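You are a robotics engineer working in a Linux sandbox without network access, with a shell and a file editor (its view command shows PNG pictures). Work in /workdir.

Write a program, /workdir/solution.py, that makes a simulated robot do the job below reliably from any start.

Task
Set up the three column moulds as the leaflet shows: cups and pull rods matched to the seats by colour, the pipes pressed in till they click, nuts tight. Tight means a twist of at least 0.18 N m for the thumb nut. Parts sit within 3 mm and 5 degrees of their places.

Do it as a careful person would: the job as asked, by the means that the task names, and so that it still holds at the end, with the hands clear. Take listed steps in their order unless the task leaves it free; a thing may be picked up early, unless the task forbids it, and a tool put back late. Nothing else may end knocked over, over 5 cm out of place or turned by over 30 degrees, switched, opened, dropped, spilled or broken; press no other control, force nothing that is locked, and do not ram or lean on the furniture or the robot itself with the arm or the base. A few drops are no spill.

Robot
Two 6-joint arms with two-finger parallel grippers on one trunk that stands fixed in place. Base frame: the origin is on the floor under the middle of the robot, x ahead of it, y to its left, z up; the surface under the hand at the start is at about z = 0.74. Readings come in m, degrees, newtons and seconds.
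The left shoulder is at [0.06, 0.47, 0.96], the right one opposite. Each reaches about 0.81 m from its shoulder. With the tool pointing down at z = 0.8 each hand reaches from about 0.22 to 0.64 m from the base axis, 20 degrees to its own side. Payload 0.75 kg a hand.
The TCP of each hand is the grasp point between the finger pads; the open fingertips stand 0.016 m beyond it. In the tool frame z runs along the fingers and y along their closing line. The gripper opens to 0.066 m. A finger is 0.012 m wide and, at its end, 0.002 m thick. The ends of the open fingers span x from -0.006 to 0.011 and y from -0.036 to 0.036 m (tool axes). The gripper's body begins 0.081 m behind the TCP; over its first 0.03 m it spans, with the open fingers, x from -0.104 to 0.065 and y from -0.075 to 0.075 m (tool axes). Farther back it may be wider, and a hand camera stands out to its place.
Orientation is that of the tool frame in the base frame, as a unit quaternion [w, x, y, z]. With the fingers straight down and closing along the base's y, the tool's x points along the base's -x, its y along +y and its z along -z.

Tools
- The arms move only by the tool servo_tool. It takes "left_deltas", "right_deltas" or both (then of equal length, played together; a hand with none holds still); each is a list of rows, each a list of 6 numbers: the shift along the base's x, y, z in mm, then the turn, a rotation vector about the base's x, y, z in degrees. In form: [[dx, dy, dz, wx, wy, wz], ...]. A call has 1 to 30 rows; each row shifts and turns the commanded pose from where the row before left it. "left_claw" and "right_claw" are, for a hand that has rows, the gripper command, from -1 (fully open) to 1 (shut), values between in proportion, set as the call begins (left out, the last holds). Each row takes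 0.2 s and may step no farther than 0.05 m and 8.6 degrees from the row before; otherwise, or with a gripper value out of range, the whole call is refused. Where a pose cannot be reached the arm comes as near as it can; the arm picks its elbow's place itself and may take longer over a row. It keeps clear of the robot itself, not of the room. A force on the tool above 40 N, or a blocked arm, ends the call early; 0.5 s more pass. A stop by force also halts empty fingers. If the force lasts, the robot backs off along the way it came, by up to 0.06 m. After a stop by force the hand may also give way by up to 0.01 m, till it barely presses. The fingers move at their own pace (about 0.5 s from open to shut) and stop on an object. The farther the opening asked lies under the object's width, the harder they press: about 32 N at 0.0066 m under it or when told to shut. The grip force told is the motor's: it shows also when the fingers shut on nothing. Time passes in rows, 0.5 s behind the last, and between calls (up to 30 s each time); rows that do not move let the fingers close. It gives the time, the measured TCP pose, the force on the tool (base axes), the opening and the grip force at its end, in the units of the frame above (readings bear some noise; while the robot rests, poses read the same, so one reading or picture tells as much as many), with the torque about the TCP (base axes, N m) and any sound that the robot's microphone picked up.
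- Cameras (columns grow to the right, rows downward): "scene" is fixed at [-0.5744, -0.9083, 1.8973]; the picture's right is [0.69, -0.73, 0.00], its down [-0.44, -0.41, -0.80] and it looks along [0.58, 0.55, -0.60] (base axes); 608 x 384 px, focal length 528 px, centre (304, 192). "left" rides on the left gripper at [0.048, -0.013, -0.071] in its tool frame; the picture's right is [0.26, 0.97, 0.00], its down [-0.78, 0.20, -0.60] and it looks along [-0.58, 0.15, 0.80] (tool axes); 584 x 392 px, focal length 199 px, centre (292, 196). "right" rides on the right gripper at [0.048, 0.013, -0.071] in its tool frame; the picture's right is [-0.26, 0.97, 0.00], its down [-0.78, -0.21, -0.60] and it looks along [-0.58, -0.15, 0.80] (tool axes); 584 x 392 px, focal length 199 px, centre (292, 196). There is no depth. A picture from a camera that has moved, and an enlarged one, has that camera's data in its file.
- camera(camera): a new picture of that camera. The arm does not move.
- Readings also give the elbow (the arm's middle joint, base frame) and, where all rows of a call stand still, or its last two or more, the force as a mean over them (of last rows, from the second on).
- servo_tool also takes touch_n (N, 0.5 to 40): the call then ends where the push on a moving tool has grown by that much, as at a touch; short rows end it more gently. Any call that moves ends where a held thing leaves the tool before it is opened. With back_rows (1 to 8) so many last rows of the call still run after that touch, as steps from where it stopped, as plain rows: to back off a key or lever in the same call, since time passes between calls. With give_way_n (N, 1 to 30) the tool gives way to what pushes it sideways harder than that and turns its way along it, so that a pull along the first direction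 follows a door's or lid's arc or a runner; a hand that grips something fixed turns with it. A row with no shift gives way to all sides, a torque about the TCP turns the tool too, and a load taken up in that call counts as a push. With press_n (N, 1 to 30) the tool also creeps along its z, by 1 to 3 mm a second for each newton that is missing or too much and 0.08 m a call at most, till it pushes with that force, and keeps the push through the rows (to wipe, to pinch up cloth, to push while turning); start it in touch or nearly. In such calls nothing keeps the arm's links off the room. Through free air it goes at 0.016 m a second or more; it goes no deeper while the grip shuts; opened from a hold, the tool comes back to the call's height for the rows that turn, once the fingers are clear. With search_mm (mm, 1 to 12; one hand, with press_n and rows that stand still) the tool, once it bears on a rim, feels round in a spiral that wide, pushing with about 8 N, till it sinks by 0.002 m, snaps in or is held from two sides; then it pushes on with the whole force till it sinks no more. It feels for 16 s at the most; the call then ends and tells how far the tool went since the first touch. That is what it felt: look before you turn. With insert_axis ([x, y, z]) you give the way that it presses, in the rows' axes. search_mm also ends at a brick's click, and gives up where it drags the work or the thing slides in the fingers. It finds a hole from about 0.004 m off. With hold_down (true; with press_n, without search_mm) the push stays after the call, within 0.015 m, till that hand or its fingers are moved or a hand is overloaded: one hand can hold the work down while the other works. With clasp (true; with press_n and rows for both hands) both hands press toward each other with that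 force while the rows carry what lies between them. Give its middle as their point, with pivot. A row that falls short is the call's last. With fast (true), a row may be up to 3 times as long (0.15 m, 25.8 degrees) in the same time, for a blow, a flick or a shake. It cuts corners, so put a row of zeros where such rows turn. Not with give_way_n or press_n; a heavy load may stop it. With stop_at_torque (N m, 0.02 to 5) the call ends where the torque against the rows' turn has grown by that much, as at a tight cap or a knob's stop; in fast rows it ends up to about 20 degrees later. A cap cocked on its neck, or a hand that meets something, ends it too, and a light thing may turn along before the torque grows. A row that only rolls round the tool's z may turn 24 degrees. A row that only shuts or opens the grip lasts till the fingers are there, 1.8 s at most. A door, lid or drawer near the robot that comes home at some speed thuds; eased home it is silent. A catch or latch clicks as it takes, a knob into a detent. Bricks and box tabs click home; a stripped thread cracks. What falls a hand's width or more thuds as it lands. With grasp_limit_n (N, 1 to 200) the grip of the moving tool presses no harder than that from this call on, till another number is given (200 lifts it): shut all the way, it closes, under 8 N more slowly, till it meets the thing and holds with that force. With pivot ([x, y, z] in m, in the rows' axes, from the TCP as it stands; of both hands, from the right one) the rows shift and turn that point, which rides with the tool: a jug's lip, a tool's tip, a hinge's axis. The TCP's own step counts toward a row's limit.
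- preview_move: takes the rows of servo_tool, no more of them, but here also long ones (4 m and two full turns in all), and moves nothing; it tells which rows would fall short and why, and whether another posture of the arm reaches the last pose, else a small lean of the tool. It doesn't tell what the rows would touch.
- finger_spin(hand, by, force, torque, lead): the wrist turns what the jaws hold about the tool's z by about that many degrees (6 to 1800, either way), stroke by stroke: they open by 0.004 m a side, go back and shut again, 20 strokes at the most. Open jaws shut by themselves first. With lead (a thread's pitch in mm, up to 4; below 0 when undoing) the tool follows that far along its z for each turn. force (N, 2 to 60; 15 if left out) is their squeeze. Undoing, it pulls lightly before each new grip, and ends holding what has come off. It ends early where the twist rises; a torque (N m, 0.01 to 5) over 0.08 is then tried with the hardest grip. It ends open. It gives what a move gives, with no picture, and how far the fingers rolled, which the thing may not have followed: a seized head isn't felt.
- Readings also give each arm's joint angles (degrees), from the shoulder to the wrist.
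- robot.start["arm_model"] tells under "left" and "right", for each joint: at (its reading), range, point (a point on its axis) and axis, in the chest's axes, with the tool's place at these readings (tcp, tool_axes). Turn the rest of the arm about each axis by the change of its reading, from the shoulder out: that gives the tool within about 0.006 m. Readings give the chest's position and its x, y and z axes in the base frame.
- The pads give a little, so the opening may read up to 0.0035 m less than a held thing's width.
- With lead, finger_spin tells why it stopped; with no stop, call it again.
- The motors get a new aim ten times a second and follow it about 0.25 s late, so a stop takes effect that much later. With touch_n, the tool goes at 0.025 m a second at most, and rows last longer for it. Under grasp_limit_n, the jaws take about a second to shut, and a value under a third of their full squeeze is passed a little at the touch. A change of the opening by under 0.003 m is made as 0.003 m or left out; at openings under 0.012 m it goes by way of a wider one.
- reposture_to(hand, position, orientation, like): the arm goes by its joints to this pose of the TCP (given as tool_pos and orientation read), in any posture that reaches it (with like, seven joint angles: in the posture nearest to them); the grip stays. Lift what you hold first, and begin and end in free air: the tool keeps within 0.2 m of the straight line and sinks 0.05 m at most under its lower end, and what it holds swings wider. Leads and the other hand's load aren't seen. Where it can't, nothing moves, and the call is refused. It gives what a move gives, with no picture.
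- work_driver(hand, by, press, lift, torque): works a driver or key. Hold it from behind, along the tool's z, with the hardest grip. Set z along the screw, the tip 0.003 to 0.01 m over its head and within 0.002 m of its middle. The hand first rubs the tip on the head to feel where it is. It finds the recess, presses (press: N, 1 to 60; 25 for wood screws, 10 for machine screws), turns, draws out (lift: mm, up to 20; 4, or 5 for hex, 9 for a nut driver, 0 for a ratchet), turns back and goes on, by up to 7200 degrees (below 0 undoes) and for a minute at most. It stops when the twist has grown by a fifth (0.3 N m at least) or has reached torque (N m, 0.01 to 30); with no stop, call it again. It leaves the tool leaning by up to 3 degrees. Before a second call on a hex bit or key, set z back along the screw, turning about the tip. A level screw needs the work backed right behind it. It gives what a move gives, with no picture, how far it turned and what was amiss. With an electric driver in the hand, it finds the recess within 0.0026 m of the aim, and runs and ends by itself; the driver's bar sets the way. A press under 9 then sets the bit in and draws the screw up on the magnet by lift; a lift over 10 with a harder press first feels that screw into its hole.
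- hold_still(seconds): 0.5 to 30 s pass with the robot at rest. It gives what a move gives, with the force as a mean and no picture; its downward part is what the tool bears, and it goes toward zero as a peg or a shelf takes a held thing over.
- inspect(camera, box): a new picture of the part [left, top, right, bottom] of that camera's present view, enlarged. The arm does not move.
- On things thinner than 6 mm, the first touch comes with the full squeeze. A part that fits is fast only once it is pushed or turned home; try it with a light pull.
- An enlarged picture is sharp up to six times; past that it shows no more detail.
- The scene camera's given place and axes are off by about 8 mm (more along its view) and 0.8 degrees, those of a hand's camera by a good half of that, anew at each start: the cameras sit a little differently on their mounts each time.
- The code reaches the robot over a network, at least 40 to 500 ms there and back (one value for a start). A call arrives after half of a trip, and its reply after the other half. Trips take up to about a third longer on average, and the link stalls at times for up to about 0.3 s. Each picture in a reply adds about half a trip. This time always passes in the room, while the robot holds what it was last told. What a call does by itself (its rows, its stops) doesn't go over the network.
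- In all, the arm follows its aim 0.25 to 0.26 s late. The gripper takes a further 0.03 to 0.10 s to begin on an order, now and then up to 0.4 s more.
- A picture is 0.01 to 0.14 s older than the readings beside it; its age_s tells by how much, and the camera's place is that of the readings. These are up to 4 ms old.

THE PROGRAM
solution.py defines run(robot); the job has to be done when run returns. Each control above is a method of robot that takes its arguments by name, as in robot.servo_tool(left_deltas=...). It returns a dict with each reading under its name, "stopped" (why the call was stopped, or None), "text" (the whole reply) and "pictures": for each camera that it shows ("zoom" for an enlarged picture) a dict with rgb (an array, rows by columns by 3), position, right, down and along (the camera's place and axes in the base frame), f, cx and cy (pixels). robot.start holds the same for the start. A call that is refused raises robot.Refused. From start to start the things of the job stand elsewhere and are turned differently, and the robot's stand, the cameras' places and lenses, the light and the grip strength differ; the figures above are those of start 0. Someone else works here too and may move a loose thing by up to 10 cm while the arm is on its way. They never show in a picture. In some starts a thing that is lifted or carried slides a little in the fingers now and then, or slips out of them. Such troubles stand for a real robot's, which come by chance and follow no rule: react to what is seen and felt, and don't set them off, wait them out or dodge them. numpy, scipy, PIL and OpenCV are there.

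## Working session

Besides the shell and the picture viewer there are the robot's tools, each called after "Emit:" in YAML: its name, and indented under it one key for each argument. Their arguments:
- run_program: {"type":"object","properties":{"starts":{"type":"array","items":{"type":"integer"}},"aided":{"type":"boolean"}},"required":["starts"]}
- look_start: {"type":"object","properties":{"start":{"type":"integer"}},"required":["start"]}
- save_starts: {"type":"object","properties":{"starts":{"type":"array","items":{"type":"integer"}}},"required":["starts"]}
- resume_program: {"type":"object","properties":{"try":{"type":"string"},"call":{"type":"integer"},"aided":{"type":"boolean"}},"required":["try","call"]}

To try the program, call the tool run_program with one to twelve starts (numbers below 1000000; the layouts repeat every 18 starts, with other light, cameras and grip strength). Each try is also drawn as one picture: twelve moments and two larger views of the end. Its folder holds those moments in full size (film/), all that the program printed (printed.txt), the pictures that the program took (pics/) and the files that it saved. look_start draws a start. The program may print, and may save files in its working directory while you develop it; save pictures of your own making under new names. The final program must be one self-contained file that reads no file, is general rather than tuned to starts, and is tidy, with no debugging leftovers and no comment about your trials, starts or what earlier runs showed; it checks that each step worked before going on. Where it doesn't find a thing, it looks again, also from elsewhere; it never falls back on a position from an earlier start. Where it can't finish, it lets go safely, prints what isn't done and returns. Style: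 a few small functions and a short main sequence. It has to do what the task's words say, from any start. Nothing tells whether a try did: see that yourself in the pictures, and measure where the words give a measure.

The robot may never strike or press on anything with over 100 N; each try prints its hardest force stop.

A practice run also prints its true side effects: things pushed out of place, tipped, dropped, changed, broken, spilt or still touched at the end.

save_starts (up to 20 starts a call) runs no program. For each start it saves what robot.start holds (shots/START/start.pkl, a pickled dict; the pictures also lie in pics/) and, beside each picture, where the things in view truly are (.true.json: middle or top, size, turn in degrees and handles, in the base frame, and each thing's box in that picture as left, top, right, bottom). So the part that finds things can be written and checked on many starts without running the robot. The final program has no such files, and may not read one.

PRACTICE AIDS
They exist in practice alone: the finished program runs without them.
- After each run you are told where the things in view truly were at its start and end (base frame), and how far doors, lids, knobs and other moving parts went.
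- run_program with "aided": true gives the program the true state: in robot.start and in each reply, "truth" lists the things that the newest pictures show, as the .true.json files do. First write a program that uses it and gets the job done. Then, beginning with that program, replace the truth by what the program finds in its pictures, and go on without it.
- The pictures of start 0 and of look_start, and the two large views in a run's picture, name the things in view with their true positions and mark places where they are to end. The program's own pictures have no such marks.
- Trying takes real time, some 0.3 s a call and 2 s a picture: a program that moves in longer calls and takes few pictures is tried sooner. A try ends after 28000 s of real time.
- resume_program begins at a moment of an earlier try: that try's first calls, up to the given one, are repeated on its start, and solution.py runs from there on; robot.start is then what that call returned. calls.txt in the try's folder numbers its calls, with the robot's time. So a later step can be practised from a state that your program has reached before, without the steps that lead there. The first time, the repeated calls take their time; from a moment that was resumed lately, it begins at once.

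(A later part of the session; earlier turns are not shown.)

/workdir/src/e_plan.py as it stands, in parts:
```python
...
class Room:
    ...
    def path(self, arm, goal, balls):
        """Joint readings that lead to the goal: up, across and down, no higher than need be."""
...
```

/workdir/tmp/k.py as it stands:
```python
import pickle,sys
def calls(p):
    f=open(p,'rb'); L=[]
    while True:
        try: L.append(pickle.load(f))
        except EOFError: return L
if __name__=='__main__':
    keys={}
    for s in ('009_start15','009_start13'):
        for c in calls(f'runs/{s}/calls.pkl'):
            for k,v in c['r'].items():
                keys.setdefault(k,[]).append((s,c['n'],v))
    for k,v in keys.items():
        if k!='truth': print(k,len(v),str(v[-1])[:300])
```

```bash
cd /workdir; sed "s/{'left_deltas': /L/;s/{'right_deltas': /R/;s/'left_claw'/c/;s/'right_claw'/c/" runs/010_start15/log.txt | cut -c1-200 | sed -n '1,175p'
```

```text
   look #0 left fin:0.88/69(2.0) bas:0.98/57(21.6) pip:0.95/80(2.0) pip:0.82/70(0.8) col:0.52/78(0.7) col:0.63/60(0.6) pip:0.91/51(0.9) cup:0.96/49(0.7) col:0.68/61(0.3)
   look #0 right fin:0.98/74(8.3) bas:0.62/356(19.4) cup:0.77/55(0.8) cup:0.66/52(0.2) cup:0.75/52(0.7) nut:0.75/40(1.1) nut:0.78/40(0.4) col:0.64/74(2.9)
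direct pink cup 6.58
   #1 t3  L6} [ 270.9  401.6 1084.1] miss [-0.54 -0.47 -0.37 0.12 0.23 -0.74] F [3.2, -2.1, 1.8] o 66.1  
   #2 t5  R8, c: -0.98} [363.2 -79.1 804.9] miss [0.01 -0.12 0.99 -0.04 -0.57 0.24] F [-8.1, -9.3, 1.2] o 66.1  
   look #3 right fin:0.82/74(0.2) bas:0.80/312(6.6) cup:0.78/163(1.4) cup:0.72/122(1.4) cup:0.82/130(0.7) col:0.61/70(0.3)
   #4 t7  R2} [372.6 -77.1 792.4] miss [0.09 0.15 -0.15 -0.30 -0.10 0.09] F [-6.8, -8.7, 2.7] o 66.1  
   look #5 right fin:0.81/73(0.1) bas:0.80/282(0.2) cup:0.74/185(0.3) cup:0.71/96(0.1) cup:0.82/100(0.2) col:0.73/46(0.2)
   #6 t9  R2} [372.7 -76.5 792.5] miss [-0.07 0.36 -0.51 0.22 0.10 -0.19] F [5.3, 7.2, -2.0] o 66.1  
   #7 t10  R2} [371.8 -78.3 792.3] miss [-0.07 -0.03 0.30 0.11 -0.29 -0.18] F [8.0, 9.3, -3.2] o 66.1  
   #8 t12  R4} [370.8 -79.9 773.8] miss [0.02 -0.21 0.25 -0.11 0.55 -0.17] F [-6.4, -9.5, 3.0] o 66.1  
   #9 t13  R2} [372.5 -76.  772. ] miss [0.01 -0.25 0.10 0.26 -0.37 0.16] F [-7.0, -7.8, 2.5] o 66.1  
   #10 t14  R2} [373.2 -77.9 771.5] miss [0.00 0.13 -0.46 -0.24 0.47 0.15] F [-8.1, -9.5, 2.1] o 66.1  
   #11 t16  R2} [371.8 -77.  768.7] miss [-0.00 0.12 0.11 0.25 -0.40 -0.11] F [5.4, 6.2, -1.5] o 66.1  
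   #12 t17  R2} [371.7 -79.5 769.8] miss [0.09 -0.02 0.24 -0.42 0.12 0.04] F [0.6, 0.1, -5.1] o 66.1  
   #13 t18  R2} [373.  -75.6 772.1] miss [0.05 0.03 -0.46 0.09 0.08 0.16] F [-3.5, -3.3, -2.3] o 66.1  
grasp pink cup [-1.9  0.4 -2.1 -0.  -0.4  0.1]
   #14 t20  R3, c: 1.0} [373.2 -75.4 772.6] miss [-0.03 -0.02 -0.47 0.30 0.07 0.11] F [-0.29, -0.19, -0.34] o 49.8  
   #15 t21  R4} [371.6 -76.9 804.1] miss [-0.01 0.46 -0.07 -0.02 0.34 0.01] F [-1.5, -1.6, -3.6] o 49.8  
   look #16 right bas:0.83/277(0.2) cup:0.74/221(1.3) cup:0.71/103(0.2) cup:0.89/70(0.2) col:0.70/34(0.3)
in hand pink cup [-2.6  2.2 -1.9  0.6 -1.   0.3]
   pink cup est [366.1 -76.8 788.5] tilt 1.3 true [366. -77. 788.] 90.0 1
   #17 t27  R20} [497.8 -41.4 822.7] miss [-0.19 1.75 -3.89 0.28 3.73 -0.28] F [-11.3, -11.0, 0.2] o 49.8  
   look #18 right bas:0.71/240(1.5) cup:0.58/215(0.1) cup:0.88/23(0.3) col:0.61/63(0.2) cup:0.77/83(0.9)
   #19 t29  R3} [496.7 -40.7 802.1] miss [-0.02 0.58 -0.38 0.17 -0.18 -0.09] F [12.2, 12.2, -3.8] o 49.8  
   look #20 right bas:0.62/317(0.6) cup:0.65/431(0.1)
   #21 t31  R1} [497.8 -42.1 801.9] miss [-0.03 0.16 -0.43 -0.36 0.18 0.16] F [0.1, -0.3, -0.1] o 49.8  
   #22 t32  R2} [496.5 -42.3 801.5] miss [-0.04 0.02 -0.31 -0.07 0.44 0.16] F [7.0, 6.1, 0.4] o 49.8  
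   #23 t33  R2} [494.6 -41.3 798.4] miss [-0.00 -0.05 0.45 0.45 -0.37 -0.21] F [7.9, 7.3, -0.6] o 49.8  
   #24 t34  R2} [495.  -42.4 798.2] miss [0.03 0.03 0.31 0.01 -0.09 -0.17] F [-3.7, -4.5, -1.4] o 49.8  
   #25 t36  R2} [496.1 -42.9 799.1] miss [0.03 0.00 0.20 -0.37 -0.04 0.33] F [-5.3, -6.2, -2.2] o 49.8  
   #26 t37  R2} [496.3 -41.4 800. ] miss [0.03 0.02 0.02 -0.07 -0.15 -0.02] F [5.9, 6.5, -3.2] o 49.8  
lined up pink cup [ -0.4   0.2  11.8   0.1   0.1 -29.9]
   pink cup est [502.9 -29.6 786.2] tilt 0.1 true [501. -29. 786.] -119.0 2
   #27 t39  R7} [497.4 -38.8 796.1] miss [0.02 -1.35 0.50 0.40 -0.41 0.05] F [-6.0, -5.2, 3.4] o 49.8  
seated [ -3.6   1.4   8.1   0.3   1.3 -30.1]
   pink cup est [503.9 -26.6 782.6] tilt 1.3 true [502. -26. 782.] -119.0 3
   base est [ 501. -102.  803.] tilt 0.1 true [ 501. -102.  803.] -89.0 0
   #28 t41  R3, c: -0.79} [497.5 -38.4 795.1] miss [0.07 -1.25 0.53 0.33 -0.63 0.11] F [4.43, 4.3, -0.4] o 59.9  
   #29 t42  R4} [496.3 -36.9 831.7] miss [-0.03 -0.01 -0.13 0.50 0.12 -0.34] F [-0.6, -0.1, -4.1] o 59.9  
   look #30 right fin:0.92/72(0.1) bas:0.73/265(0.6) cup:0.49/143(3.3) cup:0.82/49(0.3) col:0.64/92(0.4) cup:0.83/81(0.5)
seen [ -1.3   3.7   9.5   0.    1.2 -30.1]
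   pink cup est [506.3 -28.9 783.9] tilt 1.2 true [503. -31. 776.] -116.0 0
   base est [ 501. -102.  803.] tilt 0.1 true [ 501. -102.  803.] -89.0 0
   look #31 right fin:0.89/123(0.2) bas:0.60/282(0.2) cup:0.38/437(0.2)
direct pipe 1.75
   #32 t50  R27} [ 267.5 -394.  1095.2] miss [0.20 0.71 -3.67 0.47 2.99 0.18] F [4.7, 1.6, 3.0] o 59.9  
   #33 t53  L10, c: -0.76} [408.5 227.5 899.8] miss [-0.11 0.44 0.54 0.43 -0.41 0.39] F [-9.9, 5.1, -0.3] o 58.0  
   look #34 left fin:0.96/68(0.1) bas:1.00/16(3.6) pip:0.83/78(0.4) pip:0.79/105(0.9) col:0.67/37(0.5) col:0.78/113(0.3) pip:0.98/14(0.7) col:0.66/79(0.2)
   #35 t55  L2} [409.9 224.9 886.3] miss [0.18 0.35 -0.70 0.01 0.52 -0.21] F [1.1, -0.8, 3.1] o 58.0  
   look #36 left fin:0.99/68(0.0) bas:0.92/12(0.2) pip:0.77/82(0.3) pip:0.80/100(0.1) col:0.65/31(0.2) col:0.77/118(0.1) col:0.70/70(0.4)
   #37 t57  L2} [408.5 224.2 881.8] miss [0.02 0.30 0.14 -0.08 -0.46 0.07] F [9.3, -7.7, -1.0] o 58.0  
   #38 t59  L4} [408.2 224.9 860.3] miss [-0.06 -0.31 0.19 0.18 0.07 0.17] F [1.0, -0.5, 2.1] o 58.0  
   #39 t60  L2} [408.2 224.6 855.3] miss [-0.03 0.27 -0.17 0.03 0.22 0.00] F [-7.8, 5.4, 0.6] o 58.0  
grasp pipe [-0.4 -0.1  1.1 -0.   0.3  0. ]
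   #40 t62  L3, c: 1.0} [408.8 224.2 855.2] miss [-0.01 0.43 -0.46 -0.00 0.34 -0.12] F [-6.9, 5.06, 1.79] o 42.6  
   #41 t63  L4} [408.9 223.1 887.1] miss [0.09 0.61 -0.46 -0.40 0.08 0.01] F [0.0, -0.2, -3.3] o 42.6  
   look #42 left pip:0.44/94(0.2) pip:0.85/80(0.3) col:0.79/119(0.1) col:0.73/68(0.3)
in hand pipe [ 0.1 -0.1  1.1 -0.   0.1 -0.1]
   pipe est [400.6 228.8 834.4] tilt 1.0 true [401. 228. 836.] 85.0 0
   #43 t71  L30} [ 448.    23.4 1161.4] miss [-0.09 -11.57 -24.06 1.41 34.78 -3.35] F [0.6, -0.4, 2.0] o 42.6  
   #44 t73  L6} [496.5 -31.4 933.2] miss [-0.20 0.49 -1.34 0.34 1.60 -0.52] F [0.5, 0.0, 2.5] o 42.6  
   look #45 left bas:0.70/279(1.1) pip:0.51/94(0.7) cup:0.19/25(0.1) cup:0.95/43(0.2) col:0.75/25(0.3)
   #46 t75  L3} [497.4 -28.  913.7] miss [0.04 0.05 0.34 0.21 0.19 0.13] F [0.0, -2.5, 2.4] o 42.6  
   look #47 left bas:0.69/379(0.1) pip:0.55/191(0.4) cup:0.45/33(0.1)
   #48 t77  L1} [498.  -30.7 914.6] miss [0.08 -0.07 -0.19 -0.55 0.03 0.47] F [1.7, -2.5, 1.3] o 42.6  
   #49 t78  L2} [497.6 -29.1 910.2] miss [0.12 -0.08 0.35 -0.42 -0.17 0.04] F [-0.1, -0.6, 1.8] o 42.6  
   #50 t79  L2} [499.6 -28.2 912.5] miss [0.09 -0.11 -0.03 0.57 0.07 -0.31] F [-8.6, 9.1, -1.7] o 42.6  
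   #51 t81  L2} [498.  -30.3 910.5] miss [-0.08 0.31 -0.52 0.33 0.42 -0.45] F [-9.3, 10.2, -1.3] o 42.6  
lined up pipe [ 0.1 -0.1 25.1 -0.2  0.1  0.2]
   pipe est [506.1 -30.7 859.1] tilt 1.4 true [506. -31. 861.] -117.0 1
   #52 t82  L4} [496.1 -30.1 899.9] miss [-0.09 -0.10 0.89 -0.24 -0.86 0.29] F [1.8, -3.5, 1.1] o 42.6  
lowered [ 1.1 -1.1 14.6  0.1 -0.1 -0.1]
   pipe est [504.6 -30.6 848.6] tilt 1.1 true [505. -31. 850.] -118.0 1
   pink cup est [506.4 -28.9 783.8] tilt 1.2 true [503. -31. 776.] -116.0 0
   base est [ 501. -102.  803.] tilt 0.1 true [ 501. -102.  803.] -89.0 0
   #53 t84  L3} [497.7 -31.5 900. ] miss [-0.05 -0.21 0.13 -0.31 -0.54 0.28] F [-3.5, 2.6, 0.3] o 42.6  
lowered [ 1.9  2.1 14.8  0.6 -0.3 -0.1]
   pipe est [506.6 -32.3 848.8] tilt 0.9 true [507. -33. 850.] -117.0 2
   pink cup est [506.4 -28.9 783.8] tilt 1.2 true [503. -31. 776.] -116.0 0
   base est [ 501. -102.  803.] tilt 0.1 true [ 501. -102.  803.] -89.0 0
   #54 t85  L4} [497.9 -31.9 897.1] miss [-0.06 -0.37 0.13 -0.28 -0.65 0.11] F [0.1, -0.6, 4.6] o 42.6  
lowered [ 2.3  2.9 12.   0.8 -0.4  0. ]
   pipe est [507.1 -32.8 845.9] tilt 0.8 true [507. -34. 848.] -117.0 2
   pink cup est [506.4 -28.9 783.8] tilt 1.2 true [503. -30. 776.] -116.0 0
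   base est [ 501. -102.  803.] tilt 0.1 true [ 501. -102.  803.] -89.0 0
   #55 t87  L6} [497.6 -31.6 896.7] miss [-0.04 -0.59 -0.22 -0.30 0.06 0.25] F [0.95, -1.9, 12.3] o 42.6  
pressed 5 [ 2.2  2.3 11.6  0.7 -0.4 -0.2]
   pipe est [506.7 -32.4 845.6] tilt 0.9 true [507. -33. 847.] -117.0 2
   pink cup est [506.4 -28.9 783.8] tilt 1.2 true [503. -30. 776.] -116.0 1
   base est [ 501. -102.  803.] tilt 0.1 true [ 501. -102.  803.] -89.0 0
   #56 t89  L6} [497.  -30.8 896.4] miss [-0.07 -0.65 -0.17 -0.07 0.36 0.18] F [1.66, -2.25, 17.57] o 42.6  
pressed 10 [ 1.3  0.9 11.2  0.5 -0.1 -0.3]
   pipe est [506.  -31.4 845.2] tilt 1.0 true [507. -33. 847.] -117.0 3
   pink cup est [506.4 -28.9 783.8] tilt 1.2 true [504. -30. 776.] -116.0 1
   base est [ 501. -102.  803.] tilt 0.1 true [ 501. -102.  803.] -89.0 0
   #57 t91  L6} [495.4 -29.3 896. ] miss [-0.06 -0.71 -0.27 -0.07 1.27 0.44] F [-2.33, 1.99, 23.75] o 42.6  
pressed 15 [ 0.4 -2.5 10.7 -0.2  0.2 -0.6]
   pipe est [503.8 -29.5 844.7] tilt 1.4 true [506. -32. 847.] -117.0 4
   pink cup est [506.4 -28.9 783.8] tilt 1.2 true [504. -30. 776.] -116.0 1
   base est [ 501. -102.  803.] tilt 0.1 true [ 501. -102.  803.] -89.0 0
   #58 t93  L6} [492.9 -26.4 891.7] miss [-0.04 -0.71 0.14 -0.04 2.02 0.60] F [0.9, -2.39, 28.15] o 42.6  
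pressed 20 [-1.5 -8.2  6.2 -1.2  0.6 -0.9]
   pipe est [500.5 -25.9 840.3] tilt 2.3 true [504. -30. 846.] -116.0 7
   pink cup est [506.4 -28.9 783.8] tilt 1.2 true [504. -30. 776.] -116.0 1
   base est [ 501. -102.  803.] tilt 0.1 true [ 501. -102.  803.] -89.0 0
   #59 t95  L6} [486.3 -17.4 864.8] miss [-0.05 0.53 1.77 0.60 2.80 0.06] F [3.79, -4.21, 22.54] o 42.6  
pressed 25 [ -8.  -25.1 -21.   -4.7   2.   -0.8]
   pipe est [491.5 -14.4 813. ] tilt 5.9 true [497. -22. 830.] -115.0 8
   pink cup est [506.4 -28.9 783.8] tilt 1.2 true [502. -29. 778.] -115.0 5
   base est [ 501. -102.  803.] tilt 0.1 true [ 501. -102.  803.] -89.0 0
   #60 t97  L6} [486.4 -17.1 864.7] miss [-0.01 0.59 1.65 0.58 3.00 0.04] F [-0.04, -1.11, 25.96] o 42.6  
pressed 30 [ -8.3 -25.5 -21.1  -4.8   2.   -0.8]
   pipe est [491.5 -14.1 812.9] tilt 6.0 true [497. -22. 830.] -115.0 9
   pink cup est [506.4 -28.9 783.8] tilt 1.2 true [502. -29. 778.] -115.0 5
   base est [ 501. -102.  803.] tilt 0.1 true [ 501. -102.  803.] -89.0 0
   #61 t99  L6} [487.9 -18.1 864.5] miss [0.11 0.91 1.17 0.19 2.98 0.09] F [-4.53, 3.77, 16.85] o 42.6  
pressed 20 [ -7.4 -23.5 -21.2  -4.7   1.6  -0.6]
   pipe est [492.9 -15.4 812.8] tilt 5.8 true [498. -23. 830.] -115.0 8
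   pink cup est [506.4 -28.9 783.8] tilt 1.2 true [502. -29. 777.] -115.0 3
   base est [ 501. -102.  803.] tilt 0.1 true [ 501. -102.  803.] -89.0 0
   #62 t102  L6} [492.3 -23.4 868.3] miss [0.06 1.08 0.78 0.06 1.17 0.04] F [-7.52, 7.38, -1.83] o 42.6  
pressed 0 [ -4.1 -13.2 -17.4  -2.9   0.9  -0.2]
   pipe est [498.9 -21.8 816.7] tilt 3.8 true [502. -27. 834.] -115.0 5
   pink cup est [506.4 -28.9 783.8] tilt 1.2 true [504. -30. 779.] -114.0 3
   base est [ 501. -102.  803.] tilt 0.1 true [ 501. -102.  803.] -89.0 0
   #63 t103  L3, c: -0.58} [495.3 -26.  873.1] miss [0.03 1.02 0.34 0.32 0.49 -0.10] F [-3.91, 4.23, -1.31] o 52.4  
   #64 t105  L4} [495.5 -25.2 908.4] miss [0.00 0.18 0.40 -0.14 -0.39 0.10] F [0.9, -0.6, -4.1] o 52.4  
   look #65 left fin:0.96/67(0.1) bas:0.64/406(0.3) pip:0.75/114(9.7) cup:0.21/26(0.0) cup:0.88/54(0.1) col:0.76/54(0.2)
seen [ -2.7 -12.6  -7.8  -4.2   1.5  -0.3]
   pipe est [499.6 -24.8 826.1] tilt 5.3 true [503. -29. 829.] -115.0 0
   base est [ 501. -102.  803.] tilt 0.1 true [ 501. -102.  803.] -89.0 0
direct yellow cup 6.29
   #66 t110  L17} [ 272.1  402.3 1095.3] miss [0.03 0.39 -3.35 -0.55 2.93 0.13] F [2.9, -2.2, 2.9] o 52.4  
   #67 t114  R12, c: -0.98} [ 371.7 -158.5  809.3] miss [0.07 0.99 -0.68 -0.52 0.66 0.33] F [-6.5, -6.5, 0.8] o 64.7  
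   look #68 right fin:0.95/73(0.2) bas:0.71/390(0.8) cup:0.78/165(0.6) nut:0.83/54(0.8) pip:0.03/13(0.0) cup:0.08/28(0.1)
   #69 t115  R2} [ 373.8 -155.   794. ] miss [0.07 0.59 -1.02 -0.02 0.50 0.11] F [1.2, 1.7, 2.6] o 64.7  
   look #70 right fin:0.94/73(0.1) bas:0.73/373(0.1) cup:0.78/185(0.3) nut:0.79/57(0.3)
   #71 t117  R2} [ 370.2 -158.9  792.5] miss [-0.05 -0.06 0.63 0.19 -0.43 -0.22] F [7.7, 6.8, -2.7] o 64.7  
   #72 t118  R2} [ 370.6 -159.7  794. ] miss [-0.08 -0.22 0.60 0.00 -0.17 0.20] F [-1.5, -2.4, -2.6] o 64.7  
   #73 t120  R2} [ 373.  -155.6  795.3] miss [0.13 0.19 -0.56 -0.13 0.26 0.13] F [-6.4, -6.8, 2.0] o 64.7  
   #74 t121  R2} [ 373.1 -155.5  795.3] miss [0.05 0.15 -0.51 0.08 0.16 -0.06] F [3.5, 3.2, -0.8] o 64.7  
   #75 t122  R2} [ 371.9 -158.3  792.8] miss [-0.05 -0.01 0.39 -0.03 -0.52 -0.02] F [4.0, 4.3, -3.6] o 64.7  
   #76 t124  R4} [ 373.2 -158.2  775.7] miss [-0.04 -0.32 0.05 -0.23 0.10 0.25] F [-2.4, -2.1, 2.5] o 64.7  
   #77 t125  R2} [ 371.3 -157.8  771. ] miss [-0.09 -0.02 0.14 0.39 -0.03 -0.23] F [-3.6, -4.1, 2.2] o 64.7  
grasp yellow cup [ 0.6  0.5  0.5 -0.4  0.1  0. ]
   #78 t126  R3, c: 1.0} [ 371.3 -157.7  771.1] miss [-0.01 -0.06 0.18 0.22 -0.09 -0.32] F [-3.73, -4.06, 3.29] o 50.4  
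   #79 t128  R4} [ 368.3 -159.1  803.1] miss [0.09 0.25 0.32 -0.03 0.15 0.13] F [-0.8, -0.8, -4.4] o 50.4  
   look #80 right bas:0.71/308(0.4) cup:0.67/223(1.1) nut:0.81/54(0.2) cup:0.14/19(0.1)
in hand yellow cup [ 0.1  0.1  0.2 -0.7 -0.  -0.2]
   yellow cup est [ 365.1 -156.9  788.4] tilt 0.8 true [ 365. -157.  788.] 90.0 1
   #81 t134  R20} [ 508.7 -110.9  826.2] miss [0.13 0.83 -2.46 -0.89 1.93 0.92] F [-0.5, 0.4, 1.6] o 50.4  
   look #82 right bas:0.70/401(0.3) cup:0.63/216(0.2) cup:0.23/66(0.1)
   #83 t136  R3} [ 506.  -112.2  807. ] miss [-0.02 0.05 -0.03 -0.08 0.14 0.05] F [1.8, 1.1, 2.6] o 50.4  
   look #84 right bas:0.59/409(0.4) cup:0.64/440(0.1)
   #85 t138  R2} [ 506.1 -112.2  801. ] miss [-0.02 -0.01 0.23 -0.01 -0.20 -0.09] F [-10.2, -5.3, 1.5] o 50.4  
   #86 t139  R2} [ 506.5 -110.7  800.9] miss [-0.03 0.01 0.08 0.35 -0.31 -0.06] F [-3.3, -1.8, 0.8] o 50.4  
   #87 t140  R2} [ 506.2 -112.9  800.3] miss [0.01 0.01 0.09 -0.34 0.05 -0.06] F [-5.3, -3.5, 0.6] o 50.4  
   #88 t141  R2} [ 506.  -110.8  800.7] miss [-0.04 0.04 0.07 0.42 -0.17 -0.07] F [-2.7, -1.0, 0.1] o 50.4  
   #89 t142  R2} [ 505.4 -112.7  800.2] miss [0.03 0.14 -0.14 -0.23 0.44 -0.03] F [-4.3, -3.3, 0.1] o 50.4  
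   #90 t144  R2} [ 505.3 -112.4  797.8] miss [0.06 0.03 0.58 -0.13 -0.56 0.10] F [6.3, 3.7, -2.8] o 50.4  
lined up yellow cup [ 0.7 -1.   8.7 -0.1 -0.2 59.9]
   yellow cup est [ 503.1 -102.7  783.2] tilt 0.2 true [ 503. -103.  782.] -29.0 0
   #91 t146  R6} [ 506.9 -110.6  791.4] miss [0.02 -0.62 0.00 0.14 0.22 -0.12] F [-9.0, -5.6, 3.5] o 50.4  
seated [-1.3  0.7  2.3  0.4  0.2 60.1]
   yellow cup est [ 504.6 -100.7  776.8] tilt 0.4 true [ 504. -101.  776.] -29.0 1
   base est [ 501.  -102.1  803. ] tilt 0.0 true [ 501. -102.  803.] -89.0 0
   #92 t148  R3, c: -0.79} [ 506.7 -110.7  791.4] miss [-0.00 -0.53 -0.17 0.19 0.48 -0.28] F [-2.35, -1.74, 0.13] o 59.4  
   #93 t149  R4} [ 506.8 -110.2  826.1] miss [0.01 0.60 -0.83 -0.10 0.58 -0.14] F [-1.5, 0.4, -4.5] o 59.4  
   look #94 right fin:0.97/72(0.0) bas:0.72/485(0.2) cup:0.54/151(0.5) pip:0.26/13(0.1) cup:0.26/65(0.0)
seen [-1.2  0.2  2.4  0.7  0.4 60.1]
   yellow cup est [ 504.1 -100.9  776.9] tilt 0.7 true [ 504. -101.  776.] -29.0 0
   base est [ 501.  -102.1  803. ] tilt 0.0 true [ 501. -102.  803.] -89.0 0
   look #95 right fin:0.97/143(0.2) bas:0.53/459(0.1) cup:0.56/460(0.3)
direct pipe 7.35
```

```bash
cd /workdir; cat > lg <<'E'
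#!/bin/bash
sed "s/{'left_deltas': /L/;s/{'right_deltas': /R/;s/'left_claw'/c/;s/'right_claw'/c/" runs/$1/log.txt | cut -c1-${W:-200}
E
chmod +x lg; ./lg 010_start13 | sed -n '/lined up pipe/,$p' | grep -v "base est"; python3 - <<'E'
import sys;sys.path[:0]=['tmp']
from k import calls
C={c['n']:c for c in calls('runs/010_start13/calls.pkl')}
print(C[48]['r']['text'][:1500])
import re
S=set()
for s in ('010_start13','010_start15'):
  for c in calls(f'runs/{s}/calls.pkl'):
    for l in c['r']['text'].split('\n'): S.add(re.sub(r'[-\d.]+','#',l)[:90])
print('\n'.join(sorted(S)))
E
```

```text
lined up pipe [ 0.4  0.1 27.3 -0.2  0.1 30.1]
   pipe est [457.6  26.7 853.9] tilt 0.7 true [458.  27. 853.] 47.0 1
   #45 t73  L5} [456.3  24.4 906.5] miss [0.04 -0.40 0.14 -0.08 -0.04 -0.02] F [0.5, -0.2, 2.6] o 43.0  
lowered [ 0.2 -0.5 21.3 -0.3  0.  30.1]
   pipe est [457.5  26.  847.9] tilt 0.8 true [458.  26. 848.] 47.0 1
   pink cup est [457.7  25.6 776.4] tilt 0.5 true [457.  26. 776.] 17.0 0
   #46 t75  L5} [456.3  24.  901.1] miss [0.02 -0.37 -0.02 -0.08 0.10 -0.02] F [1.3, -0.7, 1.1] o 43.0  
lowered [ 0.1 -0.8 15.9 -0.3  0.  30.1]
   pipe est [457.5  25.6 842.5] tilt 0.8 true [458.  26. 842.] 47.0 1
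   pink cup est [457.7  25.6 776.4] tilt 0.5 true [458.  26. 776.] 17.0 0
   #47 t77  L4} [456.3  23.6 895.9] miss [0.02 -0.22 -0.27 -0.16 0.30 0.17] F [0.5, 0.7, 1.6] o 43.0  
lowered [-0.2 -1.  10.7 -0.2  0.1 29.9]
   pipe est [457.4  25.3 837.3] tilt 0.7 true [457.  26. 837.] 47.0 1
   pink cup est [457.7  25.6 776.4] tilt 0.5 true [458.  26. 776.] 17.0 0
   #48 t79  L6} [455.9  23.9 888. ] miss [-0.05 -0.03 0.09 0.04 -0.05 -0.10] F [4.75, -4.44, 10.41] o 43.0  
pressed 5 [-0.4  0.1  2.8  0.  -0.  30. ]
   pipe est [457.   25.9 829.4] tilt 0.5 true [457.  27. 829.] 47.0 0
   pink cup est [457.7  25.6 776.4] tilt 0.5 true [457.  27. 776.] 18.0 0
   #49 t81  L6} [454.7  24.2 887.7] miss [-0.23 -0.15 0.35 0.41 -0.03 -0.28] F [-0.91, 2.04, 13.21] o 43.0  
pressed 10 [-0.9  1.3  2.5  0.2 -0.3 30. ]
   pipe est [456.   26.5 829.1] tilt 0.5 true [456.  27. 829.] 47.0 0
   pink cup est [457.7  25.6 776.4] tilt 0.5 true [457.  27. 776.] 18.0 0
   #50 t83  L6} [454.1  24.3 886.3] miss [-0.21 -0.17 0.64 0.24 -0.26 -0.21] F [5.32, -5.0, 18.45] o 43.0 {'heard': 'snap'} 
pressed 15 [-1.8  1.5  1.1  0.3 -0.2 29.9]
   pipe est [455.2  26.6 827.7] tilt 0.3 true [456.  27. 828.] 47.0 1
   pink cup est [457.7  25.6 776.4] tilt 0.5 true [457.  27. 776.] 18.0 1
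   #51 t85  L6} [453.2  25.2 886.2] miss [-0.22 -0.28 0.83 0.25 -0.08 -0.23] F [-0.99, 2.13, 20.68] o 43.0  
pressed 20 [-2.6  3.1  1.1  0.5 -0.1 30. ]
   pipe est [454.2  27.7 827.7] tilt 0.1 true [455.  28. 828.] 47.0 1
   pink cup est [457.7  25.6 776.4] tilt 0.5 true [456.  27. 776.] 18.0 1
   #52 t87  L6} [450.7  27.3 879. ] miss [-0.28 0.11 1.36 0.27 0.05 -0.23] F [2.85, -2.56, 21.91] o 43.0  
pressed 25 [-5.2  7.9 -6.   1.5  0.  29.9]
   pipe est [451.   30.7 820.5] tilt 1.0 true [454.  28. 828.] 47.0 3
   pink cup est [457.7  25.6 776.4] tilt 0.5 true [456.  27. 776.] 18.0 2
   #53 t90  L6} [447.5  29.6 869.3] miss [-0.29 0.72 1.92 0.04 0.16 -0.37] F [5.41, -5.52, 22.84] o 43.0  
pressed 30 [ -9.1  13.4 -15.5   2.8   0.5  30.1]
   pipe est [446.9  33.9 811. ] tilt 2.3 true [453.  29. 829.] 47.0 4
   pink cup est [457.7  25.6 776.4] tilt 0.5 true [456.  27. 777.] 18.0 4
   #54 t92  L6} [447.2  30.  868.9] miss [-0.37 0.92 1.59 0.28 0.65 -0.51] F [-1.34, 1.85, 13.49] o 43.0  
pressed 20 [ -9.1  14.7 -15.8   3.2   0.3  30.1]
   pipe est [446.5  34.7 810.6] tilt 2.6 true [453.  30. 829.] 47.0 5
   pink cup est [457.7  25.6 776.4] tilt 0.5 true [456.  27. 777.] 18.0 4
   #55 t94  L6} [451.4  25.6 872.6] miss [-0.34 1.11 0.70 0.29 -0.04 -0.30] F [-2.57, 2.92, -1.31] o 43.0  
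pressed 0 [ -5.2   6.7 -12.4   1.8   0.1  29.9]
   pipe est [451.6  29.2 814.1] tilt 1.3 true [456.  25. 833.] 47.0 3
   pink cup est [457.7  25.6 776.4] tilt 0.5 true [459.  24. 781.] 18.0 3
   #56 t96  L3, c: -0.58} [452.8  24.  873.2] miss [-0.38 1.02 0.85 0.42 -0.82 -0.48] F [5.59, -5.98, -0.57] o 52.0  
   #57 t98  L5} [453.  24. 914.] miss [0.01 0.52 -0.47 -0.04 0.32 0.23] F [-0.1, -1.1, -4.6] o 52.0  
   look #58 left fin:1.00/77(0.1) bas:0.71/319(0.4) pip:0.44/102(6.4) cup:0.23/55(0.0) cup:0.75/30(0.4)
seen [ -0.9   2.6 -14.7   1.8   0.5  29.9]
   pipe est [457.2  26.7 811.9] tilt 1.3 true [458.  26. 828.] 51.0 0
direct yellow cup 6.27
   #59 t103  L14} [ 267.1  395.4 1094.1] miss [-1.09 -1.47 -1.79 0.20 0.94 -0.76] F [3.2, -2.4, 2.9] o 52.0  
   #60 t106  R14, c: -0.98} [328.1 -78.5 805.7] miss [-0.10 1.02 -0.56 -0.39 0.56 0.09] F [-5.7, -7.6, 1.8] o 66.0  
   look #61 right fin:0.90/67(0.3) bas:0.67/351(2.7) cup:0.02/157(0.1) nut:0.82/38(0.9) nut:0.97/51(0.6) cup:0.81/44(0.1) cup:0.53/44(0.6)
   #62 t109  R2} [326.1 -76.5 792.4] miss [-0.05 -0.09 -0.03 0.12 -0.40 0.00] F [0.6, 1.6, 1.7] o 66.0  
   look #63 right fin:0.88/67(0.2) bas:0.66/336(0.4) cup:0.02/173(0.0) nut:0.84/29(0.1) nut:0.97/52(0.2) cup:0.73/49(0.3) cup:0.56/44(0.4)
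   #64 t111  R2} [326.2 -79.2 791.9] miss [-0.09 -0.02 -0.03 -0.26 0.15 -0.14] F [-2.4, -4.5, 1.7] o 66.0  
   #65 t112  R2} [325.1 -78.5 790.7] miss [-0.08 0.17 -0.13 0.10 0.17 0.14] F [-3.1, -5.3, 2.0] o 66.0  
   #66 t114  R4} [325.  -78.2 769.2] miss [-0.08 -0.01 0.27 0.20 -0.46 0.03] F [0.6, -1.3, 2.2] o 66.0  
grasp yellow cup [ 0.3  0.  -0.7 -0.2 -0.2  0.2]
   #67 t116  R3, c: 1.0} [324.5 -78.8 767.6] miss [-0.07 0.20 0.24 0.19 -0.39 0.05] F [-0.43, -0.89, 1.5] o 0.0  
t: 78.8
left_tool_pos: [0.4559, 0.0239, 0.888]
left_orientation: [0.109, 0.387, 0.914, -0.05]
left_force: [6.2, -5.1, 10.1]
left_mean force: [4.75, -4.44, 10.41]
left_torque: [0.17, 0.14, -0.09]
left_opening: 0.043
left_gripper_force: 28.8
left_joint angles: [48.5, 44.6, 0.0, 54.9, -0.3, 66.8, 2.7]
left_elbow: [0.2281, 0.2799, 1.132]
right_tool_pos: [0.2701, -0.395, 1.0818]
right_orientation: [0.029, -0.018, 0.999, 0.02]
right_force: [0.0, 0.5, -0.6]
right_mean force: [0.58, 0.31, -0.01]
right_torque: [-0.02, -0.03, -0.06]
right_opening: 0.066
right_gripper_force: 0.0
right_joint angles: [18.5, -28.1, 0.0, 112.6, 1.3, 91.7, 16.5]
right_elbow: [-0.024, -0.4979, 1.2529]
left joints allow a turn about the tool's z of: [170.0, -170.0]
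chest position: [-0.0001, 0.0001, 0.96]
chest axes: [[1.0, 0.0, 0.0002], [0.0, 1.0, 0.0], [-0.0002, 0.0, 1.0]]
# times; it has an f, cx and cy of its own
chest axes: [[#, #, #], [#, #, #], [#, #, #]]
chest position: [#, #, #]
heard: snap
left joints allow a turn about the tool's z of: [#, #]
left_elbow: [#, #, #]
left_force: [#, #, #]
left_gripper_force: #
left_joint angles: [#, #, #, #, #, #, #]
left_mean force: [#, #, #]
left_opening: #
left_orientation: [#, #, #, #]
left_tool_pos: [#, #, #]
left_torque: [#, #, #]
right joints allow a turn about the tool's z of: [#, #]
right_elbow: [#, #, #]
right_force: [#, #, #]
right_gripper_force: #
right_joint angles: [#, #, #, #, #, #, #]
right_mean force: [#, #, #]
right_opening: #
right_orientation: [#, #, #, #]
right_tool_pos: [#, #, #]
right_torque: [#, #, #]
t: #
taken
```

```bash
cd /workdir; ./lg 010_start15 | sed -n '/direct pipe 7.35/,$p' | grep -v "base est"; python3 - <<'E'
import sys;sys.path[:0]=['tmp']
from k import calls
for s in ('010_start13','010_start15'):
  print([(c['side'][0],c['r'][c['side']+'_gripper_force']) for c in calls(f'runs/{s}/calls.pkl') if c['k'].get(c['side']+'_claw')==1])
E
```

```text
direct pipe 7.35
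   #96 t154  R14} [ 267.8 -396.5 1092.7] miss [-0.86 -0.24 -2.35 1.09 1.84 -0.83] F [3.1, 1.4, 4.1] o 59.4  
   #97 t158  L16, c: -0.76} [490.9 205.  906. ] miss [-0.17 0.32 0.86 0.26 -1.09 -0.48] F [-7.3, 7.4, -0.1] o 57.4  
   look #98 left fin:0.83/68(0.1) bas:1.00/30(0.8) pip:0.87/125(0.8) pip:0.79/63(0.7) col:0.60/126(0.1) col:0.70/62(0.5) col:0.81/42(0.1)
   #99 t160  L2} [490.5 205.2 892.4] miss [-0.08 0.02 0.04 0.17 0.22 0.04] F [-1.6, 0.5, 1.6] o 57.4  
   look #100 left fin:0.89/68(0.1) bas:1.00/21(0.2) pip:0.72/131(0.2) pip:0.74/62(0.1) col:0.61/133(0.1) col:0.70/63(0.2) col:0.85/30(0.0)
   #101 t163  L5} [491.6 204.8 866. ] miss [-0.04 0.23 -0.48 0.23 0.62 -0.05] F [1.1, -1.5, 2.5] o 57.4  
   #102 t164  L2} [491.2 204.9 860. ] miss [-0.01 -0.04 0.58 -0.02 -0.61 -0.51] F [3.0, -2.8, 0.7] o 57.4  
   #103 t165  L2} [491.3 204.8 862.4] miss [0.01 0.11 -0.12 -0.06 0.16 0.18] F [-7.0, 6.7, 0.0] o 57.4  
grasp pipe [-0.3 -0.3  0.3  0.2  0.   0.2]
   #104 t167  L3, c: 1.0} [491.4 204.8 862.5] miss [0.01 0.15 -0.20 -0.03 0.22 0.39] F [-4.93, 4.94, 0.2] o 42.8  
   #105 t168  L4} [491.3 206.1 894.5] miss [0.10 0.20 0.22 -0.09 -0.31 0.35] F [0.1, -0.9, -5.0] o 42.8  
   look #106 left bas:1.00/18(0.2) pip:0.45/147(1.8) pip:0.88/45(0.1) col:0.60/128(0.1) col:0.58/24(0.1)
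in hand pipe [-0.6 -2.5 -0.4 -1.2  0.4  0.1]
   pipe est [492.6 221.2 835.5] tilt 0.4 true [492. 221. 837.] 84.0 0
   #107 t176  L30} [ 502.6  -10.9 1010.9] miss [1.66 -3.57 -16.37 15.24 37.94 67.77] F [4.5, -6.9, 1.7] o 42.6  
   #108 t180  L14} [ 491.2 -103.9  927.8] miss [0.10 0.48 -1.58 -1.10 1.62 0.24] F [-1.7, 1.4, 1.9] o 42.6  
   look #109 left bas:0.62/213(0.3) pip:0.55/147(1.2) cup:0.51/52(0.2) pip:0.45/51(1.2) cup:0.23/37(0.1) cup:0.94/64(0.2)
   #110 t182  L3} [494.1 -99.9 907.8] miss [0.16 0.02 0.48 0.66 -0.27 0.03] F [3.1, -0.7, 2.4] o 42.6  
   look #111 left bas:0.58/326(0.2) pip:0.47/297(0.3) cup:0.36/67(0.3) pip:0.58/95(0.8) cup:0.19/96(0.1)
   #112 t184  L2} [ 491.9 -102.6  906.9] miss [-0.09 -0.10 -0.00 0.46 0.17 -0.57] F [-8.8, 12.6, -0.5] o 42.6  
   #113 t185  L2} [ 490.7 -103.9  902.2] miss [-0.11 0.33 -0.22 -0.30 0.17 -0.03] F [-6.5, 8.7, -0.1] o 42.6  
   #114 t186  L2} [ 493.  -102.4  902.5] miss [0.14 0.33 -0.24 -0.50 0.13 0.50] F [3.1, -4.0, -3.0] o 42.6  
   #115 t187  L2} [ 493.5 -102.1  903.8] miss [0.04 0.16 -0.08 0.40 -0.05 -0.85] F [10.9, -12.5, -3.0] o 42.6  
   #116 t188  L2} [ 492.2 -102.9  904.8] miss [0.08 0.06 -0.06 -0.57 0.05 0.54] F [9.6, -12.8, -3.4] o 42.6  
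   #117 t190  L2} [ 492.7 -102.4  905. ] miss [0.04 0.03 -0.07 0.01 0.11 0.27] F [7.8, -9.6, -3.3] o 42.6  
lined up pipe [  0.2   0.9  25.9   0.2  -0.  -15.2]
   pipe est [ 504.1 -102.   853.3] tilt 1.4 true [ 507. -103.  854.] -46.0 4
   #118 t191  L4} [ 491.7 -103.   898.2] miss [-0.03 -0.40 0.81 -0.18 -0.92 -0.29] F [2.9, -2.5, 1.5] o 42.6  
lowered [  0.4  -1.2  19.2  -0.5  -0.4 -14.7]
   pipe est [ 503.4 -103.   846.6] tilt 0.7 true [ 506. -104.  847.] -46.0 4
   yellow cup est [ 504.  -100.9  777.2] tilt 1.2 true [ 504. -102.  776.] -29.0 1
   #119 t193  L4} [ 491.6 -104.6  900. ] miss [-0.21 -0.85 0.49 0.53 -0.80 -0.34] F [0.6, -0.4, 1.3] o 42.6  
lowered [  2.7  -1.9  21.1  -0.   -1.2 -15. ]
   pipe est [ 504.2 -104.6  848.4] tilt 1.3 true [ 507. -106.  850.] -46.0 5
   yellow cup est [ 504.  -100.9  777.2] tilt 1.2 true [ 504. -102.  776.] -29.0 0
   #120 t195  L6} [ 492.4 -105.   898.5] miss [-0.05 -1.11 0.57 -0.35 -1.14 -0.09] F [-2.1, 1.2, 2.3] o 42.6  
lowered [  4.2  -3.2  19.8  -0.8  -1.5 -14.8]
   pipe est [ 505.  -105.6  847.1] tilt 1.1 true [ 507. -107.  848.] -46.0 5
   yellow cup est [ 504.  -100.9  777.2] tilt 1.2 true [ 505. -102.  776.] -28.0 1
   #121 t197  L6} [ 492.1 -104.6  898.1] miss [-0.13 -1.25 -0.10 0.41 0.11 -0.50] F [-0.62, 0.34, 12.81] o 42.6  
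pressed 5 [  3.1  -2.1  19.3  -0.3  -1.2 -14.9]
   pipe est [ 504.6 -104.8  846.6] tilt 1.1 true [ 507. -106.  848.] -46.0 5
   yellow cup est [ 504.  -100.9  777.2] tilt 1.2 true [ 505. -102.  776.] -28.0 1
   #122 t199  L6} [ 492.  -102.7  897.5] miss [-0.00 -1.24 -0.38 0.22 1.19 -0.21] F [-5.65, 7.64, 17.62] o 42.6  
pressed 10 [  0.6  -0.1  18.5  -0.1  -0.4 -15.1]
   pipe est [ 503.9 -102.5  845.9] tilt 1.1 true [ 507. -105.  847.] -46.0 6
   yellow cup est [ 504.  -100.9  777.2] tilt 1.2 true [ 505. -102.  776.] -28.0 1
   #123 t201  L6} [ 491.7 -101.8  897.2] miss [0.07 -1.37 -0.19 -0.08 1.35 0.15] F [0.09, -0.38, 24.57] o 42.6  
pressed 15 [ -0.5   0.5  18.2  -0.1  -0.2 -15.2]
   pipe est [ 503.4 -101.5  845.6] tilt 1.1 true [ 507. -105.  847.] -47.0 6
   yellow cup est [ 504.  -100.9  777.2] tilt 1.2 true [ 505. -102.  776.] -28.0 1
   #124 t203  L6} [ 490.7 -100.9  896.1] miss [0.06 -1.40 -0.18 -0.09 1.90 0.10] F [4.28, -5.87, 31.04] o 42.6  
pressed 20 [ -2.8   1.   17.    0.    0.3 -15.2]
   pipe est [ 501.9 -100.3  844.4] tilt 1.4 true [ 506. -104.  847.] -47.0 7
   yellow cup est [ 504.  -100.9  777.2] tilt 1.2 true [ 505. -102.  776.] -28.0 1
   #125 t205  L6} [487.2 -95.7 885.3] miss [0.09 -1.32 0.71 0.12 3.16 0.27] F [0.2, -0.62, 32.3] o 42.6  
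pressed 25 [-12.2   5.5   5.9   0.9   2.3 -15.6]
   pipe est [497.1 -93.6 833.4] tilt 3.4 true [ 503. -100.  846.] -48.0 12
   yellow cup est [ 504.  -100.9  777.2] tilt 1.2 true [ 505. -102.  776.] -29.0 1
   #126 t207  L6} [485.2 -94.3 882. ] miss [-0.07 -1.24 0.75 0.80 3.96 0.75] F [-0.71, 1.0, 38.84] o 42.6  
pressed 30 [-15.6   8.    2.5   2.1   2.9 -16.3]
   pipe est [495.1 -91.1 829.9] tilt 4.7 true [501. -99. 845.] -49.0 13
   yellow cup est [ 504.  -100.9  777.2] tilt 1.2 true [ 505. -102.  776.] -30.0 1
   #127 t209  L6} [485.5 -94.7 882.2] miss [-0.07 -1.22 0.75 0.81 3.75 0.55] F [-9.58, 12.59, 26.64] o 42.6  
pressed 20 [-14.9   7.5   2.7   1.9   2.8 -16.1]
   pipe est [495.5 -91.7 830.1] tilt 4.4 true [502. -99. 845.] -49.0 13
   yellow cup est [ 504.  -100.9  777.2] tilt 1.2 true [ 505. -103.  776.] -30.0 1
   #128 t211  L6} [ 490.7 -103.1  885.2] miss [-0.17 -0.30 -0.10 0.60 0.50 -0.14] F [-8.82, 11.49, 4.3] o 42.6  
pressed 0 [ -0.8   0.    6.1   0.5  -0.  -15.3]
   pipe est [ 502.7 -102.1  833.5] tilt 1.7 true [ 507. -106.  849.] -48.0 10
   yellow cup est [ 504.  -100.9  777.2] tilt 1.2 true [ 506. -104.  780.] -29.0 11
   #129 t213  L3, c: -0.58} [ 491.1 -102.4  881.4] miss [-0.12 0.00 -0.07 0.69 0.41 -0.31] F [-5.75, 7.96, 1.71] o 52.4  
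   #130 t214  L5} [ 492.9 -101.9  927.7] miss [-0.02 -0.13 0.41 0.20 -0.77 -0.23] F [0.9, -1.0, -3.6] o 52.4  
   look #131 left fin:0.92/67(0.1) bas:0.72/323(0.4) pip:0.16/108(2.3) pip:0.52/76(0.4) cup:0.27/57(0.0) cup:0.12/34(0.1) cup:0.93/63(0.3)
seen [ -0.8  -0.3   6.    0.5  -0.  -15.3]
   pipe est [ 502.6 -102.4  833.4] tilt 1.7 true [502. -29. 829.] -115.0 0
[('l', 29.3), ('l', 28.8), ('r', 23.3)]
[('r', 31.0), ('l', 30.2), ('r', 30.7), ('l', 30.9)]
```

```bash
cd /workdir; cat tmp/show.py; cat > vw <<'E'
#!/usr/bin/env python3
import sys,cv2,numpy as np,glob
run=sys.argv[1]; ims=[]
for n in sys.argv[2:]:
    p=f'runs/{run}/v{int(n):04d}.jpg' if n.isdigit() else glob.glob(f'runs/{run}/{n}')[0]
    ims.append(cv2.resize(cv2.imread(p),(584,392)))
c=2 if len(ims) in (2,4) else min(3,len(ims))
while len(ims)%c: ims.append(ims[0]*0)
cv2.imwrite('tmp/a.png',np.vstack([np.hstack(ims[i:i+c]) for i in range(0,len(ims),c)]))
E
chmod +x vw; ./vw 010_start15 106 109 111 47; ls runs/010_start15/pics | head
```

```text
import pickle,sys,cv2,numpy as np
def grid(ims,n,path,scale=1):
    ims=[np.ascontiguousarray(i) for i in ims]
    while len(ims)%n: ims.append(np.zeros_like(ims[0]))
    m=np.vstack([np.hstack(ims[i:i+n]) for i in range(0,len(ims),n)])
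    if scale!=1: m=cv2.resize(m,None,fx=scale,fy=scale,interpolation=cv2.INTER_AREA if scale<1 else cv2.INTER_CUBIC)
    cv2.imwrite(path,m[:,:,::-1])
000_left.json
000_left.png
000_right.json
000_right.png
000_scene.json
000_scene.png
004_right.json
004_right.png
006_right.json
006_right.png
```

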